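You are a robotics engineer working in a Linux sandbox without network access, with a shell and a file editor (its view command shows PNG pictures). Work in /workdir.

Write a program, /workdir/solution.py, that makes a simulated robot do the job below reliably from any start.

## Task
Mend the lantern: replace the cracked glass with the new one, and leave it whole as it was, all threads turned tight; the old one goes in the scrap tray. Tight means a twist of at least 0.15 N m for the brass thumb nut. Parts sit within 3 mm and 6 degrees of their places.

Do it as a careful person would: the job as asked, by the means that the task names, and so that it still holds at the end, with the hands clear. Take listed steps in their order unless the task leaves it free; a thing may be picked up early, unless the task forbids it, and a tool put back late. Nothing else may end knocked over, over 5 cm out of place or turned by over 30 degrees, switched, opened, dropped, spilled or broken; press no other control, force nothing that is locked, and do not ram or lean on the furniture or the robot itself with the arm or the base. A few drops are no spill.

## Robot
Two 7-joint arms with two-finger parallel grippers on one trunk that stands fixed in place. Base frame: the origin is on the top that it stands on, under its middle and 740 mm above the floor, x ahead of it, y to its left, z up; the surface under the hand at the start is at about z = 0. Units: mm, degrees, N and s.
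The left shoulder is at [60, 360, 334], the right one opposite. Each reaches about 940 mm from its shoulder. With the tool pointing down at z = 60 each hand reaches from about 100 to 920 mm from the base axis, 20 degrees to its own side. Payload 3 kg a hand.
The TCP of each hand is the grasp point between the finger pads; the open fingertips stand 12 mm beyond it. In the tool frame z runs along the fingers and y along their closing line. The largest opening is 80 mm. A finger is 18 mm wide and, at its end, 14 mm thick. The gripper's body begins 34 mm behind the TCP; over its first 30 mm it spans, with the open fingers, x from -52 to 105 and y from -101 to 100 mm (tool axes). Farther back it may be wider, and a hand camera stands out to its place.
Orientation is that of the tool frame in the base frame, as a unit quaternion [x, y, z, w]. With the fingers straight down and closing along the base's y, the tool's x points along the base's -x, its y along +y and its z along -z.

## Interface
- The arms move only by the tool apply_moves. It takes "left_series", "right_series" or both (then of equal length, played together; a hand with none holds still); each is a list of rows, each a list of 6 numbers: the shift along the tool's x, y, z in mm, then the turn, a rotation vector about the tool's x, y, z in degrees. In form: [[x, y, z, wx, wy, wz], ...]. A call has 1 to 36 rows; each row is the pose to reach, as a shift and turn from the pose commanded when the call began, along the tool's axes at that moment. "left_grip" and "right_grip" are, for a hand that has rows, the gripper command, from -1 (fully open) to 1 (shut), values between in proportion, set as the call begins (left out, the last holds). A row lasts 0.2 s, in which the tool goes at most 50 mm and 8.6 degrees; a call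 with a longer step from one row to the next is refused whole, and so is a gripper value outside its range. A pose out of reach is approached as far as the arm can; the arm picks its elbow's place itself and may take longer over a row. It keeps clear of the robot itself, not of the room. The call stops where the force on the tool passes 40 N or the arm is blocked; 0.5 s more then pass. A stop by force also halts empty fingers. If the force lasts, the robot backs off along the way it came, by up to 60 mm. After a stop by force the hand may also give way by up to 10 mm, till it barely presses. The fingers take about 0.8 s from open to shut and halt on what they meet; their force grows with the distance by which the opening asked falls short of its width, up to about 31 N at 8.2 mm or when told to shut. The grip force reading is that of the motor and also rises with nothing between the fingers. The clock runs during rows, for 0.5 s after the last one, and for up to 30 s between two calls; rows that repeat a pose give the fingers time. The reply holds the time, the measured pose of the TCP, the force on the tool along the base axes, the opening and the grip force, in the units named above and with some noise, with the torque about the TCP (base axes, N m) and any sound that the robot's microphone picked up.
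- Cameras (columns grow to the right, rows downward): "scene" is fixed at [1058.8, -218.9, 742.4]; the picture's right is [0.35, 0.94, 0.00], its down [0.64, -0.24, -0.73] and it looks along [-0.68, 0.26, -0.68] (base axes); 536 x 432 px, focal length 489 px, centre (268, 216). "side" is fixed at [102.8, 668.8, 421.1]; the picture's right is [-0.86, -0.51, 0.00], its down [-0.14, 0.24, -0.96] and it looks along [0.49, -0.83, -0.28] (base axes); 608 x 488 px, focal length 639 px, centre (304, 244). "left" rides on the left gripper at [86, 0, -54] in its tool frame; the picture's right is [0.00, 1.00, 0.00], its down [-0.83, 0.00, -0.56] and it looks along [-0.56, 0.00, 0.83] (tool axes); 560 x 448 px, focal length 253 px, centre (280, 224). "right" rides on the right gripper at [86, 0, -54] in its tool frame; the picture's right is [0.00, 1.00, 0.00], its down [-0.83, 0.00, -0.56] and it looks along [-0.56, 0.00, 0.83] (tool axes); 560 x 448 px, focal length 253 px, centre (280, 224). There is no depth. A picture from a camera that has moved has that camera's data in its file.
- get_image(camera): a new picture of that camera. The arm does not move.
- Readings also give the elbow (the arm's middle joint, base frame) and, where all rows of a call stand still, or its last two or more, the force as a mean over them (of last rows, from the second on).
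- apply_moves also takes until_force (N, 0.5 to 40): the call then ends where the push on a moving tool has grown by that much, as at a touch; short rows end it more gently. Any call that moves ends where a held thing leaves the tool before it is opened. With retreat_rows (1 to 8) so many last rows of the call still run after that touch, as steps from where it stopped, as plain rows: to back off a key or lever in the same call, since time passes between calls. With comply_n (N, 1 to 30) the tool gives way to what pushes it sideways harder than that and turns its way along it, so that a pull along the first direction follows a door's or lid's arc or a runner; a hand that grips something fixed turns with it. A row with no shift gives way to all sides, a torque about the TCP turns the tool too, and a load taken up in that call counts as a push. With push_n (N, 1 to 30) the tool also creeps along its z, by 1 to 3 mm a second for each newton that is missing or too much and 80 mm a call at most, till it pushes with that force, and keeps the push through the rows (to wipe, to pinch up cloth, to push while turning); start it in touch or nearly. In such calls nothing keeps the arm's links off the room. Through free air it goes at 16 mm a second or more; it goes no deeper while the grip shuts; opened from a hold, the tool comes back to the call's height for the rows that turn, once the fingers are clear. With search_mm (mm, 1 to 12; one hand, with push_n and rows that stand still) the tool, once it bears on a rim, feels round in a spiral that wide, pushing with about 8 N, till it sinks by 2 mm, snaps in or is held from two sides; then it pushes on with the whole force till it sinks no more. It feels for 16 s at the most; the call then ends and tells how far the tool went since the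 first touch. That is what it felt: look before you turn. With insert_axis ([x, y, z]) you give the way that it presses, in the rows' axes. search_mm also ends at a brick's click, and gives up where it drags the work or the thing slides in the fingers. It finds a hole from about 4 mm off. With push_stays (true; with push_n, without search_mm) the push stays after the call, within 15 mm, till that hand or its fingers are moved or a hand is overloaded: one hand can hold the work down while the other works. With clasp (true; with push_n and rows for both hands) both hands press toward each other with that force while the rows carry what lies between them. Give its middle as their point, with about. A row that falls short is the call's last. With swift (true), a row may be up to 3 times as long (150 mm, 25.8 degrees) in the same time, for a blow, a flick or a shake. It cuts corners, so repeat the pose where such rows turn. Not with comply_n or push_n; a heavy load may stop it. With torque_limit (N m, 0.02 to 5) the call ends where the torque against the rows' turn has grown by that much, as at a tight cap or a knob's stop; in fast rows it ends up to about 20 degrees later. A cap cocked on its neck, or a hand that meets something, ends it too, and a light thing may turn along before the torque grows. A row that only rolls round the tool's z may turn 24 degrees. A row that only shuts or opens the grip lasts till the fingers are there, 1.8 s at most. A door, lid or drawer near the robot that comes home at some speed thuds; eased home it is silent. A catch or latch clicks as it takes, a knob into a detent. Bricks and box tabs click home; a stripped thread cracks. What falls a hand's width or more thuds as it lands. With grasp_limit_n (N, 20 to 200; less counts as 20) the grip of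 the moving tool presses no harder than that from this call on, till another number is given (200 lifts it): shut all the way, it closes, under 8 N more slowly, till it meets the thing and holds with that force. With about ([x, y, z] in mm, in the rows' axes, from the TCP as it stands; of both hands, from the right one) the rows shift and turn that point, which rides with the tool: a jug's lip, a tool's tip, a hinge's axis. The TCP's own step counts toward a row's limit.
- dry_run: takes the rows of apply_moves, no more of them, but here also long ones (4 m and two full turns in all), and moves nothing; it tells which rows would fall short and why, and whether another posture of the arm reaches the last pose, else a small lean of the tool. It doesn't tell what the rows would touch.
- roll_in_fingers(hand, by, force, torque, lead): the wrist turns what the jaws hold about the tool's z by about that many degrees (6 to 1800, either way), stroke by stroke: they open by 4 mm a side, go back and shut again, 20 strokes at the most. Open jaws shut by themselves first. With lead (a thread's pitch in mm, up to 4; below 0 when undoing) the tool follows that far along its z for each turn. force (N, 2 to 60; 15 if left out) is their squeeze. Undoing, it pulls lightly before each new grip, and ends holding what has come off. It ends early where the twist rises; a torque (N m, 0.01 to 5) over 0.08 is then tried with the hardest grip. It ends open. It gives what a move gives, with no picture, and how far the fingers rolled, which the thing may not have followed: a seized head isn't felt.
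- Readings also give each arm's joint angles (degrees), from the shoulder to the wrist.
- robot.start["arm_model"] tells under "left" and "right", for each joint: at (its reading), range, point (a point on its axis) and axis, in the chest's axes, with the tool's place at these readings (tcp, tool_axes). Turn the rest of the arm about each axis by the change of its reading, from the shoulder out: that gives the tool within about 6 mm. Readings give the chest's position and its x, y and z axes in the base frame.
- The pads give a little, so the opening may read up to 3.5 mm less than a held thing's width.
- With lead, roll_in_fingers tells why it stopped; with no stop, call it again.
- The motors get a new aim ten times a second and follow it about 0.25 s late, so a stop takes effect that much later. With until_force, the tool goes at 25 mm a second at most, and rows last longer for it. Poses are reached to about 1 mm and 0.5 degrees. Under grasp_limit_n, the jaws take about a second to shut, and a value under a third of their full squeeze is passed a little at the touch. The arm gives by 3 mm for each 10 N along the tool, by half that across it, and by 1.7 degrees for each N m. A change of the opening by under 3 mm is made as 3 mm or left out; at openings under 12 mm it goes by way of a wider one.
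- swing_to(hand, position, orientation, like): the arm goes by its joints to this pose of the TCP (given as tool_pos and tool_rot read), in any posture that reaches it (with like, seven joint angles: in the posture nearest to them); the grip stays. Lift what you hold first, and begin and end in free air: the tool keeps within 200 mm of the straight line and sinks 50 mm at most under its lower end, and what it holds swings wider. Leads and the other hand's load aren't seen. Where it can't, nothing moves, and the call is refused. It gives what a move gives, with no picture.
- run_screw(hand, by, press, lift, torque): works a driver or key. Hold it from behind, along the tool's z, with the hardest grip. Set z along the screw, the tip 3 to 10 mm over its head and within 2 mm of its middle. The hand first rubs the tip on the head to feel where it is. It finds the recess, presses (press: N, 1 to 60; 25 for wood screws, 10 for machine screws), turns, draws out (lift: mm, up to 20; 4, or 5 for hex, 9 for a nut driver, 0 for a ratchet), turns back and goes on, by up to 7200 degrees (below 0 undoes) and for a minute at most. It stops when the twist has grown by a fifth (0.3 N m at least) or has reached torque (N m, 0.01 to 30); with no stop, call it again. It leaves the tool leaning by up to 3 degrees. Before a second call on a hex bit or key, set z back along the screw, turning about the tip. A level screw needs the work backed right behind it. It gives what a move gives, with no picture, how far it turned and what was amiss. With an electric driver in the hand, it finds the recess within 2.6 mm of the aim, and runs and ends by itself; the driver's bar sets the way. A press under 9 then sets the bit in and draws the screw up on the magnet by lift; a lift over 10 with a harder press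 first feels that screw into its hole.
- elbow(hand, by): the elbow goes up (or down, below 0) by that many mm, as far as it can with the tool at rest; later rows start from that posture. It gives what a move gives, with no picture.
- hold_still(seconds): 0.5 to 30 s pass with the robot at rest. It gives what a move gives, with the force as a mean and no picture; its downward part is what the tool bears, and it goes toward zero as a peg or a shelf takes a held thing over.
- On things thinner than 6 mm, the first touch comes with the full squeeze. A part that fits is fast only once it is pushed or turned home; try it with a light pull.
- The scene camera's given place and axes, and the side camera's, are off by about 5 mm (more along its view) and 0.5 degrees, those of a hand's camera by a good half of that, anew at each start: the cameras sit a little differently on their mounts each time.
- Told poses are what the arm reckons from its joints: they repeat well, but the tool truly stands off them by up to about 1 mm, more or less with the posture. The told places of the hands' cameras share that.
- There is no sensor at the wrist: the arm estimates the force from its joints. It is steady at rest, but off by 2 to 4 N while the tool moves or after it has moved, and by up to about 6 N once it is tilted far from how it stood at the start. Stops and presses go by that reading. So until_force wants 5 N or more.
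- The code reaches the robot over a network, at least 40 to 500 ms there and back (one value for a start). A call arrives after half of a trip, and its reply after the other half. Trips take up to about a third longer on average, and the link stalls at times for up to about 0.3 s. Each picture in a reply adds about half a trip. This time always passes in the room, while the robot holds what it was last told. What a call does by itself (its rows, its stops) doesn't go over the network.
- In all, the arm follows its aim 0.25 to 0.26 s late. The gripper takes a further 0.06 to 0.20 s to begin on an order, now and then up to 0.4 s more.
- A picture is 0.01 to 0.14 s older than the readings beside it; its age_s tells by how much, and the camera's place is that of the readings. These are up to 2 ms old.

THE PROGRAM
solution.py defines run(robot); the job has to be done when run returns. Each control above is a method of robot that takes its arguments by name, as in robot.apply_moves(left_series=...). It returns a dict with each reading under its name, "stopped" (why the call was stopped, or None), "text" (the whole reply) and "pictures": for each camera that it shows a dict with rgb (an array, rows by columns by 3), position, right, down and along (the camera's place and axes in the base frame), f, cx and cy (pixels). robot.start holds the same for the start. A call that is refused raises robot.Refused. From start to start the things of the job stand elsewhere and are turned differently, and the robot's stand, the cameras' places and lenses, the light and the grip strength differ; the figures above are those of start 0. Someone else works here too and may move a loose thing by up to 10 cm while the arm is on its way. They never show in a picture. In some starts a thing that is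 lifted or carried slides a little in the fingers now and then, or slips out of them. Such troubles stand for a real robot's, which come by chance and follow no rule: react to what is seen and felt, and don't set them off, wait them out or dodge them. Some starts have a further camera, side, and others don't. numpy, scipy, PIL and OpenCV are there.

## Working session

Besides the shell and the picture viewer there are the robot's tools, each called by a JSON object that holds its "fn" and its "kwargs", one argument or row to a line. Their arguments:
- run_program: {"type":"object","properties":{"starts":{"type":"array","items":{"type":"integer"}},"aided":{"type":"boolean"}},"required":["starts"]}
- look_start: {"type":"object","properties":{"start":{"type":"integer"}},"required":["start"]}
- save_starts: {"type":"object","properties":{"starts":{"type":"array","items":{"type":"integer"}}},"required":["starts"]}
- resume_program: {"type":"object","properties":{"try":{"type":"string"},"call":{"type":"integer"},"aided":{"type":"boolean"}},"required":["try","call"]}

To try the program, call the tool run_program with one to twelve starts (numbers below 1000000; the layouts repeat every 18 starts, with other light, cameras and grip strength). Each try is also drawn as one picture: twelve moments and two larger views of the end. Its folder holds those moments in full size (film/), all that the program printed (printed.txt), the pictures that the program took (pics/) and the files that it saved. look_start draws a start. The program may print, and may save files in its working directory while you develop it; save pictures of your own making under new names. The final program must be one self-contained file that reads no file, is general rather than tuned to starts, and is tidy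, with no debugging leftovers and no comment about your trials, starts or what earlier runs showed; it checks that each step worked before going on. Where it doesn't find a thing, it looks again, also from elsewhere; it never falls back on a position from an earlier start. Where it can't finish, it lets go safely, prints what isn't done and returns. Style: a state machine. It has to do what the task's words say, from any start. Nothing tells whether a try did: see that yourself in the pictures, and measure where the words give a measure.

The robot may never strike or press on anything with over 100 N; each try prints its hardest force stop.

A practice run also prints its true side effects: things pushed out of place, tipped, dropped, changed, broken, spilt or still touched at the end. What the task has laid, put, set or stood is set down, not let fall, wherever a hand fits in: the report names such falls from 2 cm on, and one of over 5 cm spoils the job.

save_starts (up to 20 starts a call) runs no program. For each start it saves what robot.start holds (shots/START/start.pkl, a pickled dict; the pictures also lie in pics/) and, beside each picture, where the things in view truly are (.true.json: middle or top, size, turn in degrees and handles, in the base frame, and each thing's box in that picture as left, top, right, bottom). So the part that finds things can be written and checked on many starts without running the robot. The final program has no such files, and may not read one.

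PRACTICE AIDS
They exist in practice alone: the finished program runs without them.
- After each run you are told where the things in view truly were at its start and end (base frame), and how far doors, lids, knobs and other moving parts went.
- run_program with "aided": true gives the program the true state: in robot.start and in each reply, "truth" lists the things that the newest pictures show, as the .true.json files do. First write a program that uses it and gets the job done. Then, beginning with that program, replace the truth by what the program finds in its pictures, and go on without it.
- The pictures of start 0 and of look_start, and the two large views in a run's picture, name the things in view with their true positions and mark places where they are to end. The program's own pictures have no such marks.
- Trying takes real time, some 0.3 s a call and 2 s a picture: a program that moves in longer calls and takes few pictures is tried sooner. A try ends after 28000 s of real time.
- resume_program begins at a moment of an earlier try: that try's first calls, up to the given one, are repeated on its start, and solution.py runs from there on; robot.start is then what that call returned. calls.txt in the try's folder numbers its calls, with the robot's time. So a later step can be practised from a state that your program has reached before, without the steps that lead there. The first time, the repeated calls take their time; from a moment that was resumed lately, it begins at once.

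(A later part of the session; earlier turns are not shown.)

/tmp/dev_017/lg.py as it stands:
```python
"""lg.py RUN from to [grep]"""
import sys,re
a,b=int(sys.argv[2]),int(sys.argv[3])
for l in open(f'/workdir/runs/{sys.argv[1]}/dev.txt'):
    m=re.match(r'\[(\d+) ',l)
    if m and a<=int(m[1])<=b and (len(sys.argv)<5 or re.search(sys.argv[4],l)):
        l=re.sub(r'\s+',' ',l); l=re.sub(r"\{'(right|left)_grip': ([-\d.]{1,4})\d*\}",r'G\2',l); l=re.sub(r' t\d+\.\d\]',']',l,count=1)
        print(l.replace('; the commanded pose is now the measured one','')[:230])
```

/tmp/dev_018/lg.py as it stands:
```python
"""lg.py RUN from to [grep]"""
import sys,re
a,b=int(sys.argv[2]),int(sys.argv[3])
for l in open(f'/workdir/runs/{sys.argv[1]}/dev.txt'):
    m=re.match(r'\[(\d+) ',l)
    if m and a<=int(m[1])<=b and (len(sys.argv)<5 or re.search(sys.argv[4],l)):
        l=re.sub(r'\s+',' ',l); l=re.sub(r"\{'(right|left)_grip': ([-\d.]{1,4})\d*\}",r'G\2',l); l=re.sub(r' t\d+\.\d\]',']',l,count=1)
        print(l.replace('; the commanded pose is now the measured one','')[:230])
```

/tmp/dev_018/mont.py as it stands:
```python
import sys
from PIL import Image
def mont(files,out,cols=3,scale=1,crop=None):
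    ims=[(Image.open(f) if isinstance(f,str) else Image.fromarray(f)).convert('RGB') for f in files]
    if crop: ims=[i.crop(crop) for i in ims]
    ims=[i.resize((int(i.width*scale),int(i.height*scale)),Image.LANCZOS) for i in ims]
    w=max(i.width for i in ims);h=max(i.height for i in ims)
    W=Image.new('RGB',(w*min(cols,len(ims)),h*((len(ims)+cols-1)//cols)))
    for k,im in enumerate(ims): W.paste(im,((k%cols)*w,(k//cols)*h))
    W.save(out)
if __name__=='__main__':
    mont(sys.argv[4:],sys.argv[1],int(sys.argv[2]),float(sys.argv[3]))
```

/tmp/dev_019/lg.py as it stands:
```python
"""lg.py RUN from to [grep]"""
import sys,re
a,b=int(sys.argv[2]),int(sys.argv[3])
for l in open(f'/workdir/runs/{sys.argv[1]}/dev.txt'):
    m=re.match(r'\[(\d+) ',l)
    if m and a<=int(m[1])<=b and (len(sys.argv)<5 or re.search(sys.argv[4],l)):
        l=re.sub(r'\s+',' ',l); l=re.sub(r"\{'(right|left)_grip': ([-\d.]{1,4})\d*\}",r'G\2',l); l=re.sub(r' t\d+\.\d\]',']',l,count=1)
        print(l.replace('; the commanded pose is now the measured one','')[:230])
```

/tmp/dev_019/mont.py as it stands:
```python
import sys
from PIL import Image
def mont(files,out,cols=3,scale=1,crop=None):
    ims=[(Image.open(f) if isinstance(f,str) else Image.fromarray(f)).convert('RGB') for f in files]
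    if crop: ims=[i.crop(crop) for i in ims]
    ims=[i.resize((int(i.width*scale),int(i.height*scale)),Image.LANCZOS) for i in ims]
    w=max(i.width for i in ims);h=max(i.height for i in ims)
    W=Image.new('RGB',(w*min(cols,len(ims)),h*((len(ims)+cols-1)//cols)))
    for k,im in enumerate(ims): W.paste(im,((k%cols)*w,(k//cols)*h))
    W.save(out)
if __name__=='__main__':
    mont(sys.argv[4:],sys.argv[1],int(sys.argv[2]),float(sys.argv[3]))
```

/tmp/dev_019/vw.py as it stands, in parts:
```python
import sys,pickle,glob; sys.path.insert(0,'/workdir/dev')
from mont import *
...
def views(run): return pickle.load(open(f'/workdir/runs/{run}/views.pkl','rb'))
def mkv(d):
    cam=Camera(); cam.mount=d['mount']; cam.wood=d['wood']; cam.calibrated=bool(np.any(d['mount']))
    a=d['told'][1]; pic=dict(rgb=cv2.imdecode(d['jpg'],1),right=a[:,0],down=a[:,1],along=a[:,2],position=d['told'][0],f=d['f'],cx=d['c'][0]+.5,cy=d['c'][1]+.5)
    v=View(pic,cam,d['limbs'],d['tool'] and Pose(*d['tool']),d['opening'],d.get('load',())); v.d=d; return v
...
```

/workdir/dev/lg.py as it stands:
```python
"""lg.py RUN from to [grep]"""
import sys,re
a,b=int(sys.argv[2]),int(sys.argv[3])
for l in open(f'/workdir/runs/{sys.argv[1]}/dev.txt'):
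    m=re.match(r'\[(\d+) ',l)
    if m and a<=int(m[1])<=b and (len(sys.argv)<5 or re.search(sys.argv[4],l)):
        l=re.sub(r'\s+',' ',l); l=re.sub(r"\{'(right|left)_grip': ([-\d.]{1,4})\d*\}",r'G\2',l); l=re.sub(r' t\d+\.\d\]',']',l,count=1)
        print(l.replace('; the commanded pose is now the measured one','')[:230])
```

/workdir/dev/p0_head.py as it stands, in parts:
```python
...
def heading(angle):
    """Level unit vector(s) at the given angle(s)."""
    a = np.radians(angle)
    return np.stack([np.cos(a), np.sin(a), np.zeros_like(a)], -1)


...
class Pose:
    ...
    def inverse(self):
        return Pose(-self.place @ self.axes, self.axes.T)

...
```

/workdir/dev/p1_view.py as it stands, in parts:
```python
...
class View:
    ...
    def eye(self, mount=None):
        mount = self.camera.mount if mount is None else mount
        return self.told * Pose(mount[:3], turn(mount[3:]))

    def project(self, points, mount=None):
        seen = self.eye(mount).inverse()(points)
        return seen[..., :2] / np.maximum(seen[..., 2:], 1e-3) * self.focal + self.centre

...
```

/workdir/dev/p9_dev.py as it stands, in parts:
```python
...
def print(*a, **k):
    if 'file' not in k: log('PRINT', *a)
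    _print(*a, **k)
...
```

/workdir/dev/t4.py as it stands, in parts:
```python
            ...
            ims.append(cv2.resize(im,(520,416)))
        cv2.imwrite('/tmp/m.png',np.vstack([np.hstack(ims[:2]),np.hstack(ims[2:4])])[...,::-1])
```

```bash
cd /workdir; f() { python3 dev/lg.py $1 $2 $3 "${4:-.}" | sed -E 's/stopped in row ([0-9]+).*changed.*/STOP\1/; s/ (thumb nut|tern foot|tern roof|ked glass)//g' | cut -c1-${W:-150}; }; declare -f f > /tmp/f.sh; f 023_start6 167 212 'fit|PRINT|STATE| 2[01] '; f 023_start6 213 508 'LANTERN' | awk '{print $1,$(NF-4),$(NF-3),$(NF-1)}' | uniq -f1 | tr '\n' ' '
```

```text
[167] best_fit 0 of 5 
[167] fit NUT [28, 29, 30] [420.5 5.3 136.7] y0.0 t0.0 d[ 0.1 -0. 0.1] s0.88 ok [498.0, -73.0, 137.0] y135.0 t0 | [420.0, 5.0, 143.0] y-167.0 t0 
[167] PRINT noted nut LANTERN [420.5 5.3 142.7] tilt 0 axis 0 [498.0, -73.0, 137.0] y135.0 t0 | [420.0, 5.0, 143.0] y-167.0 t0 
[167] STATE UNSCREW nut dry 11 real 465 cpu 8 
[170] fit LANTERN [31] [459.6 -33.3 0. ] y-224.7 t0.0 d[-0.5 -0.5 0. ] s1.00 ok [459.0, -34.0, 71.0] y135.0 t0 
[173] fit LANTERN [32] [460.4 -33.4 0. ] y-224.7 t0.0 d[ 0.8 -0.1 0. ] s0.92 ok [459.0, -34.0, 71.0] y135.0 t0 
[175] fit NUT [32, 33] [420.4 5.7 137.4] y-224.2 t0.0 d[-0.1 0.2 0.7] s0.99 ok [498.0, -73.0, 137.0] y135.0 t0 | [420.0, 5.0, 143.0] y-167.0 t0 
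[182] fit LANTERN [34] [461.6 -36.6 0. ] y-224.2 t0.0 d[ 1.8 -3.9 0. ] s0.11 BAD [476.0, -2.0, 71.0] y173.0 t0 
[182] best_fit 13 of 21 
[182] fit LANTERN [34] [476.9 -1.9 0. ] y-200.2 t0.0 d[ 4.9 11.4 0. ] s0.96 ok [476.0, -2.0, 71.0] y173.0 t0 
[184] fit LANTERN [35] [476.5 -1.8 0. ] y-187.7 t0.0 d[ 1.6 -0.2 0. ] s0.89 ok [476.0, -2.0, 71.0] y173.0 t0 
[184] PRINT UNSCREW: the lantern turns along with the nut 
[186] STATE UNSCREW nut dry 12 real 519 cpu 8 
[189] fit LANTERN [36] [476.4 -1.8 0. ] y-187.4 t0.0 d[ 1.5 -0.2 0. ] s0.97 ok [476.0, -2.0, 71.0] y173.0 t0 
[192] fit LANTERN [37] [476.6 -1.7 0. ] y-187.4 t0.0 d[0.2 0.1 0. ] s0.90 ok [476.0, -2.0, 71.0] y173.0 t0 
[194] fit NUT [37, 38] [421.6 5.3 137.1] y-187.3 t0.0 d[-0.3 -0. 0.1] s1.00 ok [531.0, -9.0, 137.0] y173.0 t0 | [421.0, 5.0, 143.0] y-160.0 t0 
[200] r 21 [422.4 5.4 151. ] y27.4 tilt0.0 F[-1.2, 0.0, 0.3] Tz0.11 w22.6 g34.7 
[201] fit LANTERN [39] [476.8 -1.5 0. ] y-187.3 t0.0 d[0.7 0.2 0. ] s0.80 ok [476.0, -2.0, 71.0] y172.0 t0 
[212] fit NUT [40] [421.2 5.1 155.8] y27.4 t0.6 d[0.2 0.2 0.8] s0.98 ok [531.0, -9.0, 137.0] y172.0 t0 | [421.0, 5.0, 161.0] y-162.0 t0 
[212] STATE PUT_ASIDE nut dry 13 real 590 cpu 8 
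[224] [476.0, -2.0, y172.0 [259] [477.0, -2.0, y173.0 [287] [478.0, -2.0, y173.0 [301] [478.0, -2.0, y174.0 [419] [479.0, -2.0, y174.0 
```

```bash
cd /workdir; . /tmp/f.sh; f 023_start6 176 184 ' r '; f 023_start6 196 211 ' r '; f 023_start6 144 151
```

```text
[176] r 2 [420.7 5.4 165.8] y-69.0 tilt0.3 F[0.0, 0.0, 0.4] Tz-0.06 w38.4 g0.1 
[177] r 2 [420.7 5.4 165.7] y-68.2 tilt0.3 F[0.0, 0.1, 0.6] Tz0.2 w38.4 g0.2 
[178] r 2 [420.7 6.4 165.5] y-68.8 tilt0.3 F[1.0, 0.0, 0.5] Tz0.12 w38.4 g0.0 
[179] r 5 {'until_force': 7.0} [420.4 6. 151.7] y-68.9 tilt0.3 F[0.0, 0.7, -0.1] Tz-0.11 w38.4 g0.1 
[180] r 1 G1.0 [420.1 6.1 151.5] y-68.8 tilt0.2 F[-0.6, 0.7, 0.0] Tz0.0 w23.9 g34.9 
[181] r 18 [420.6 5.1 151.5] y-9.6 tilt0.4 F[0.8, -1.4, -0.2] Tz-0.64 w23.0 g34.6 
[183] r 11 [420.8 5.6 151.3] y-45.4 tilt0.1 F[3.6, -3.6, -0.7] Tz-0.09 w22.6 g34.9 
[196] r 2 [420.8 5.7 165.7] y-42.7 tilt0.1 F[0.5, -1.6, -0.2] Tz0.11 w37.6 g0.0 
[197] r 2 [422.1 5.9 165.7] y-42.7 tilt0.1 F[-0.2, -1.2, -0.6] Tz0.16 w37.6 g0.0 
[198] r 5 {'until_force': 7.0} [422.2 5.4 150.9] y-42.7 tilt0.1 F[0.0, 1.3, -0.3] Tz-0.02 w37.6 g0.0 
[199] r 1 G1.0 [422. 5. 150.9] y-42.7 tilt0.1 F[-1.0, -0.1, -0.3] Tz-0.14 w22.6 g35.1 
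[200] r 21 [422.4 5.4 151. ] y27.4 tilt0.0 F[-1.2, 0.0, 0.3] Tz0.11 w22.6 g34.7 
[202] r 4 G0.19 [422.6 5.3 150.9] y-43.1 tilt0.1 F[0.5, 0.2, -1.2] Tz-0.13 w32.6 g0.1 
[203] r 4 G1.0 [422.5 5.5 150.8] y27.4 tilt0.1 F[0.6, 0.7, 0.7] Tz-0.15 w24.1 g34.9 
[204] r 4 G0.19 [422.7 5.3 151.1] y-42.9 tilt0.1 F[-0.3, 0.9, -0.1] Tz-0.1 w32.1 g0.1 
[205] r 4 G1.0 [421.9 5.7 151. ] y27.4 tilt0.1 F[0.5, 0.8, -0.2] Tz-0.02 w23.2 g34.8 
[206] r 4 G0.19 [422.4 5.1 151. ] y-42.9 tilt0.1 F[0.2, -0.8, 0.3] Tz0.07 w32.2 g0.0 
[207] r 4 G1.0 [422.5 5.8 150.9] y27.5 tilt0.2 F[1.0, 2.8, -0.6] Tz-0.04 w23.8 g35.0 
[208] r 4 G0.19 [422.6 5.2 151.1] y-43.1 tilt0.1 F[0.5, -1.0, -0.5] Tz0.17 w31.8 g0.1 
[209] r 4 G1.0 [422.7 5.7 151.2] y27.3 tilt0.3 F[0.3, 0.7, -1.1] Tz-0.16 w23.8 g35.0 
[210] r 2 [422.6 6. 152.9] y27.4 tilt0.3 F[0.8, 0.2, -1.3] Tz0.07 w23.8 g35.1 
[211] r 4 {'until_force': 12.0} [422.1 5.3 169.2] y27.4 tilt0.3 F[0.3, 0.3, -2.2] Tz-0.27 w23.8 g35.2 
[144] r 4 G1.0 [420.9 5. 151.5] y-9.8 tilt0.5 F[-0.3, 1.1, -0.6] Tz-0.08 w23.9 g34.8 
[145] r 4 G0.19 [420.5 4.8 152. ] y-70.3 tilt0.4 F[0.1, -0.2, -0.5] Tz0.07 w31.9 g0.1 
[146] r 4 G1.0 [420.6 4.9 152.2] y-9.8 tilt0.3 F[-0.9, 0.1, 0.1] Tz-0.12 w23.8 g35.2 
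[147] r 4 G0.19 [420.4 5. 151.7] y-70.0 tilt0.2 F[-0.9, 0.0, -1.6] Tz0.06 w31.8 g0.1 
[148] r 4 G1.0 [420.5 4.7 151.8] y-9.9 tilt0.4 F[-0.5, 0.1, -0.4] Tz-0.24 w22.5 g35.1 
[149] r 2 [420.5 4.7 153.7] y-9.9 tilt0.4 F[0.1, 0.8, -1.4] Tz0.01 w22.5 g35.2 
[150] r 4 {'until_force': 12.0} [420.4 4.8 170.6] y-9.8 tilt0.4 F[-0.3, 0.4, -3.4] Tz-0.24 w22.5 g34.8 
[151] fit NUT [27] [420.4 5.2 156. ] y-9.8 t0.5 d[ 0.1 -0.2 0.6] s0.98 ok [498.0, -73.0, 137.0] y135.0 t0 | [421.0, 4.0, 162.0] y-167.0 t0 
[151] STATE PUT_ASIDE nut dry 7 real 434 cpu 5 
```

```bash
cd /workdir; . /tmp/f.sh; W=200; f 023_start10 502 1400 'blocked|out of reach|passed' | grep -v PRINT | cut -c1-150; f 023_start10 502 1400 '^\S+ \S+ +[rl] [0-9]|STATE' | awk '/blocked/{print p2; print p1; n++} n>=1{exit} {p2=p1;p1=$0}' | cut -c1-120; echo F; f 023_start7 0 800 'stopped' | grep -v STOP; echo G; f 023_start16 444 466 ; echo H; f 023_start15 440 452
```

```text
[629] r 12 G-1.0 [ 50.7 -36.1 270.2] y-219.8 tilt0.1 F[0.0, 0.6, 0.1] Tz0.03 w80.0 g0.0 stopped in row 6 (right hand): the arm was blocked (upper arm 
[632] r 21 G-1.0 [ 50.8 -35.6 310.3] y-219.7 tilt0.3 F[1.1, -0.5, -1.4] Tz0.12 w80.0 g0.1 stopped in row 3 (right hand): the arm was blocked (upper ar
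[633] r 2 {'until_force': 15.0} [ 51.4 -35.9 318.4] y-219.8 tilt0.3 F[0.8, -0.4, -0.7] Tz-0.22 w80.0 g0.1 stopped in row 2 (right hand): the arm was b
[635] r 20 G-1.0 [ 50.7 -35.9 411.4] y-219.6 tilt0.3 F[-0.1, -0.1, -0.3] Tz-0.01 w80.0 g0.0 stopped in row 4 (right hand): the arm was blocked (upper 
[768] r 0 [ 433.6 -789.8 473.5] y-69.5 tilt0.9 F[5.2, 7.0, -2.1] Tz-0.42 w80.0 g0.0 stopped (right hand): the force on the tool passed its limit at 40
[872] r 25 G-1.0 [ 232.4 -124.1 363.9] y-241.3 tilt0.1 F[1.3, 0.3, -0.5] Tz-0.12 w80.0 g0.0 stopped in row 20 (right hand): the arm was blocked 
[972] r 0 [ 385.1 -751.2 447.8] y-92.6 tilt23.9 F[3.9, 3.3, -1.3] Tz-0.02 w80.0 g0.0 stopped (right hand): the force on the tool passed its limit at 4
[623] r 12 G-1.0 [ 521.2 -121.3 254.3] y-42.5 tilt0.1 F[0.7, -0.3, -0.9] Tz-0.02 w80.0 g0.1 
[626] r 31 G-1.0 [ 51.3 -36.3 271.5] y-198.5 tilt0.3 F[0.3, -1.1, -0.2] Tz-0.12 w80.0 g0.0 
F
[506] r 0 [ 589.7 -304.8 401.3] y8.5 tilt5.9 F[-0.4, 3.4, -0.6] Tz-0.1 w75.4 g0.0 stopped (right hand): the force on the tool passed its limit at 40 N (the readings are from after the stop) 
[679] r 21 [162.1 55.8 151.6] y-207.7 tilt0.3 F[1.7, 0.1, 0.3] Tz0.12 w0.0 g29.7 stopped in row 4 (right hand): the held thing left the tool 
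G
[444] guesses roof [80, 81, 82] ['[526.3 22.7 83.9] t77 s0.60', '[524. 10.1 156.7] t32 s0.46', '[483.6 -52. 183.5] t60 s0.29'] [572.0, 63.0, 25.0] y121.0 t139 
[444] guesses roof [80, 81, 82] [] [572.0, 63.0, 25.0] y121.0 t139 
[444] fit ROOF_RIM [80, 81, 82] [460.5 -25.6 117.3] y-210.3 t67.5 d[ 6.1 11.7 -10.7] s0.11 BAD [572.0, 63.0, 25.0] y121.0 t139 
[444] fit ROOF_RIM [80, 81, 82] [533.1 11. 103.6] y-8.1 t82.0 d[ 5.4 -11.6 20. ] s0.17 BAD [572.0, 63.0, 25.0] y121.0 t139 
[444] fit ROOF_RIM [80, 81, 82] [581.1 48. 46.3] y-18.8 t41.8 d[ 57.8 37.9 -109.1] s1.00 ok [572.0, 63.0, 25.0] y121.0 t139 
[444] fit ROOF_RIM [80, 81, 82] [485.7 -43.2 181.3] y-14.0 t60.4 d[ 3. 7.9 -1.4] s0.10 BAD [572.0, 63.0, 25.0] y121.0 t139 
[444] PRINT noted roof ASTRAY [581.6 47.1 47.5] tilt 138 axis 121 [572.0, 63.0, 25.0] y121.0 t139 
[444] STATE PICK_UP roof dry 32 real 1196 cpu 17 
[446] r 22 G-0.5 [530. 131.9 135.6] y31.2 tilt48.5 F[0.2, -0.6, 2.0] Tz0.05 w60.1 g0.0 
[447] r 2 [529.5 132. 136.7] y31.5 tilt48.0 F[-0.3, -0.5, 2.0] Tz-0.06 w60.1 g0.1 
[448] r 2 [529.6 132.9 137. ] y31.5 tilt48.0 F[-0.7, 0.7, 1.9] Tz-0.09 w60.1 g0.1 
[449] r 2 [530.4 131.8 136.6] y30.8 tilt48.6 F[-0.5, 1.1, 2.6] Tz-0.11 w60.1 g0.2 
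[450] r 16 {'until_force': 7.0} [559.2 83.8 86.7] y30.8 tilt48.7 F[0.1, 0.7, 2.5] Tz0.12 w60.1 g0.0 
[451] r 2 [558.9 85. 86.7] y31.5 tilt48.0 F[0.3, 0.6, 3.4] Tz0.08 w60.1 g0.1 
[452] r 2 [559.2 83.9 86.6] y31.5 tilt48.0 F[-0.3, 1.1, 3.3] Tz0.1 w60.1 g0.0 
[453] r 2 [559.1 84.9 86.5] y31.3 tilt48.4 F[0.5, 1.0, 2.3] Tz0.05 w60.1 g0.2 
[454] r 1 G1.0 [559.2 85. 87.4] y31.1 tilt48.4 F[0.6, 0.6, 4.3] Tz0.06 w2.9 g37.1 
[455] r 5 {'until_force': 12.0} [558.3 84.4 110.4] y31.1 tilt48.4 F[-0.9, 0.5, -0.3] Tz-0.05 w2.9 g37.3 
[456] fit ROOF [83] [580.7 45. 70.8] y-199.0 t137.9 d[-0.4 -0.6 -0.8] s0.83 BAD [571.0, 64.0, 48.0] y120.0 t138 
[456] STATE PUT_ASIDE roof dry 33 real 1221 cpu 18 
[458] r 27 [404.8 143.5 101.6] y-257.2 tilt53.7 F[-1.6, -0.6, -0.8] Tz0.33 w2.9 g37.1 
[459] fit ROOF [84] [359.2 133.1 66.8] y-208.7 t36.4 d[0.4 1.1 1.1] s0.92 BAD [342.0, 128.0, 92.0] y14.0 t36 
[460] r 2 [404.6 143.9 101.7] y-257.2 tilt53.9 F[-1.3, -1.0, -1.1] Tz0.31 w2.9 g37.2 
[461] r 6 {'until_force': 7.0} [404. 143.6 86.5] y-257.0 tilt53.8 F[-1.2, -0.3, -0.7] Tz0.4 w2.9 g37.2 
[462] r 15 {'until_force': 6.0} [404.8 143.2 76.1] y-256.7 tilt54.4 F[-0.4, 0.5, 0.3] Tz0.34 w2.9 g37.2 STOP13
[463] r 1 G0.42 [404.8 143.4 75.5] y-256.7 tilt53.9 F[0.3, -0.2, -1.0] Tz0.19 w23.1 g0.5 
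[464] r 9 [446.3 153.7 107.5] y-257.1 tilt53.9 F[-0.7, 0.4, 0.3] Tz0.32 w23.0 g0.0 ['right hand out of reach, approached as far as the arm can: row 6 (row 6: the arm is stretched; short by 11.0 mm and
[464] PRINT PUT_ASIDE: the right arm did not get there: out of reach 
[465] r 1 G0.17 [446.6 153.4 107.4] y-257.1 tilt53.9 F[-0.5, -0.2, 1.1] Tz0.21 w33.0 g0.0 
[466] r 2 {'until_force': 15.0} [449. 152.5 110.8] y-257.0 tilt53.6 F[-0.3, -1.1, 0.9] Tz0.18 w33.0 g0.0 ['right hand out of reach, approached as far as the arm can: row 2 (row 2: joint 3 at its end (
[466] STATE PICK_UP roof dry 34 real 1262 cpu 19 
H
[440] r 1 G1.0 [392.3 163.9 28.1] y-234.5 tilt26.6 F[-1.0, 0.6, 0.0] Tz0.25 w55.1 g30.2 
[441] r 4 {'until_force': 12.0} [393.2 162.9 43.9] y-234.5 tilt26.6 F[-0.5, -0.1, -0.6] Tz0.21 w55.1 g30.3 
[442] fit GLASS [77] [450.1 82.6 43.6] y-234.7 t89.9 d[ 0.8 -0.7 0.4] s0.65 ok glass [417.0, 128.0, 44.0] y-144.0 t90 | [627.0, -286.0, 59.0] y15.0 t0 
[442] STATE PUT_ASIDE new glass dry 52 real 1099 cpu 20 
[444] r 20 [458.9 47.8 123.1] y-194.5 tilt63.4 F[-1.9, 1.8, -0.4] Tz0.23 w55.1 g29.9 
[445] fit GLASS [78] [458.8 47.2 24.5] y-194.5 t0.1 d[ 0.2 -0.5 -0.2] s0.59 ok glass [458.0, 48.0, 81.0] y-19.0 t0 | [627.0, -286.0, 59.0] y15.0 t0 
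[445] best_fit 5 of 33 
[445] fit GLASS [78] [458.8 47.2 24.5] y-194.5 t0.1 d[ 0.2 -0.5 -0.2] s0.59 ok glass [458.0, 48.0, 81.0] y-19.0 t0 | [627.0, -286.0, 59.0] y15.0 t0 
[446] r 2 [459.3 48.7 122.7] y-194.5 tilt63.4 F[-2.5, 1.8, 0.4] Tz0.16 w55.1 g29.7 
[447] r 5 {'until_force': 7.0} [458.6 48.7 109.2] y-194.5 tilt63.4 F[-2.4, 2.6, 1.2] Tz0.26 w55.1 g30.1 
[448] r 15 {'until_force': 6.0} [458.4 48.7 97.3] y-194.5 tilt63.2 F[-1.7, 1.1, 1.8] Tz0.24 w55.1 g30.3 STOP13
[449] r 1 G-0.8 [458.4 48.7 97.3] y-194.5 tilt63.2 F[-1.4, 1.6, 1.8] Tz0.25 w75.2 g0.1 
[450] r 8 [521.8 32.4 130.2] y-194.5 tilt63.4 F[-4.0, 2.2, 1.4] Tz0.06 w75.2 g0.0 
[451] fit GLASS [79] [461. 47.2 0. ] y-194.5 t0.0 d[ 2.5 -0.8 0. ] s0.27 BAD glass [458.0, 48.0, 55.0] y-19.0 t0 | [627.0, -286.0, 59.0] y15.0 t0 
[451] guesses new glass [79] ['[534.1 83.2 55. ] t0 s0.36', '[509.1 161.5 55. ] t0 s0.25', '[473.2 158. 55. ] t0 s0.21'] glass [458.0, 48.0, 55.0] y-19.0 t0 | [627.0, -286.0, 59.0] y15.0 t0 
[451] fit GLASS [79] [534.5 81.5 0. ] y0.0 t0.0 d[ 0.4 -1.7 0. ] s0.18 BAD glass [458.0, 48.0, 55.0] y-19.0 t0 | [627.0, -286.0, 59.0] y15.0 t0 
[451] fit GLASS [79] [511.8 159.3 0. ] y0.0 t0.0 d[ 2.7 -2.2 0. ] s0.12 BAD glass [458.0, 48.0, 55.0] y-19.0 t0 | [627.0, -286.0, 59.0] y15.0 t0 
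[451] fit GLASS [79] [469.3 165.9 0. ] y0.0 t0.0 d[-4. 7.9 0. ] s0.09 BAD glass [458.0, 48.0, 55.0] y-19.0 t0 | [627.0, -286.0, 59.0] y15.0 t0 
[451] PRINT PUT_ASIDE: the new glass does not stand where it should 
[452] r 3 {'until_force': 15.0} [530.6 29.5 134.3] y-194.5 tilt63.4 F[-2.5, 4.0, 3.1] Tz0.38 w75.2 g0.1 
[452] STATE SEARCH new glass dry 53 real 1130 cpu 22 
```

```bash
cd /workdir/dev; cat > /tmp/a.py <<'EOF'
import sys; sys.path.insert(0,'/workdir/dev')
from vw import *
ims=[]
V=views('023_start10'); V7=views('023_start7')
def gridim(d,L,back):
    v=mkv(d); im=v.rgb.astype('u1').copy(); side=heading(back+90)
    for k in range(300,901,100):
        P=L+k*heading(back)+np.linspace(-700,700,60)[:,None]*side; ok=v.eye().inverse()(P)[:,2]>50
        if ok.sum()>1:
            px=v.project(P[ok]).astype('i4'); cv2.polylines(im,[px],False,(255,0,0) if k%200 else (0,255,255),1)
            q=[p for p in px if 10<p[0]<im.shape[1]-30 and 10<p[1]<im.shape[0]-10]
            if q: cv2.putText(im,str(k),tuple(int(x) for x in q[len(q)//2]),0,.45,(255,255,255))
    return cv2.resize(im,(540,432))
c=[d for d in V if d['tool'] and d['tool'][0][2]>380 and d['tool'][0][1]<-200]; print([(d['n'],d['tool'][0].round()) for d in c][:8])
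ims=[gridim(V[1],np.array([460.,-35,0]),-135),gridim(c[0] if c else V[0],np.array([460.,-35,0]),-135),gridim(V7[0],np.array([247.,318,0]),-45),gridim(V7[1],np.array([247.,318,0]),-45)]
cv2.imwrite('/tmp/m.png',np.vstack([np.hstack(ims[:2]),np.hstack(ims[2:])])[...,::-1])
EOF
python3 /tmp/a.py
```

```text
[(110, array([ 733., -208.,  422.])), (168, array([ 363., -258.,  450.])), (178, array([ 472., -262.,  452.])), (180, array([ 596., -352.,  453.])), (218, array([   5., -200.,  394.])), (219, array([   5., -201.,  393.])), (220, array([   5., -201.,  393.])), (227, array([ 378., -281.,  453.]))]
```

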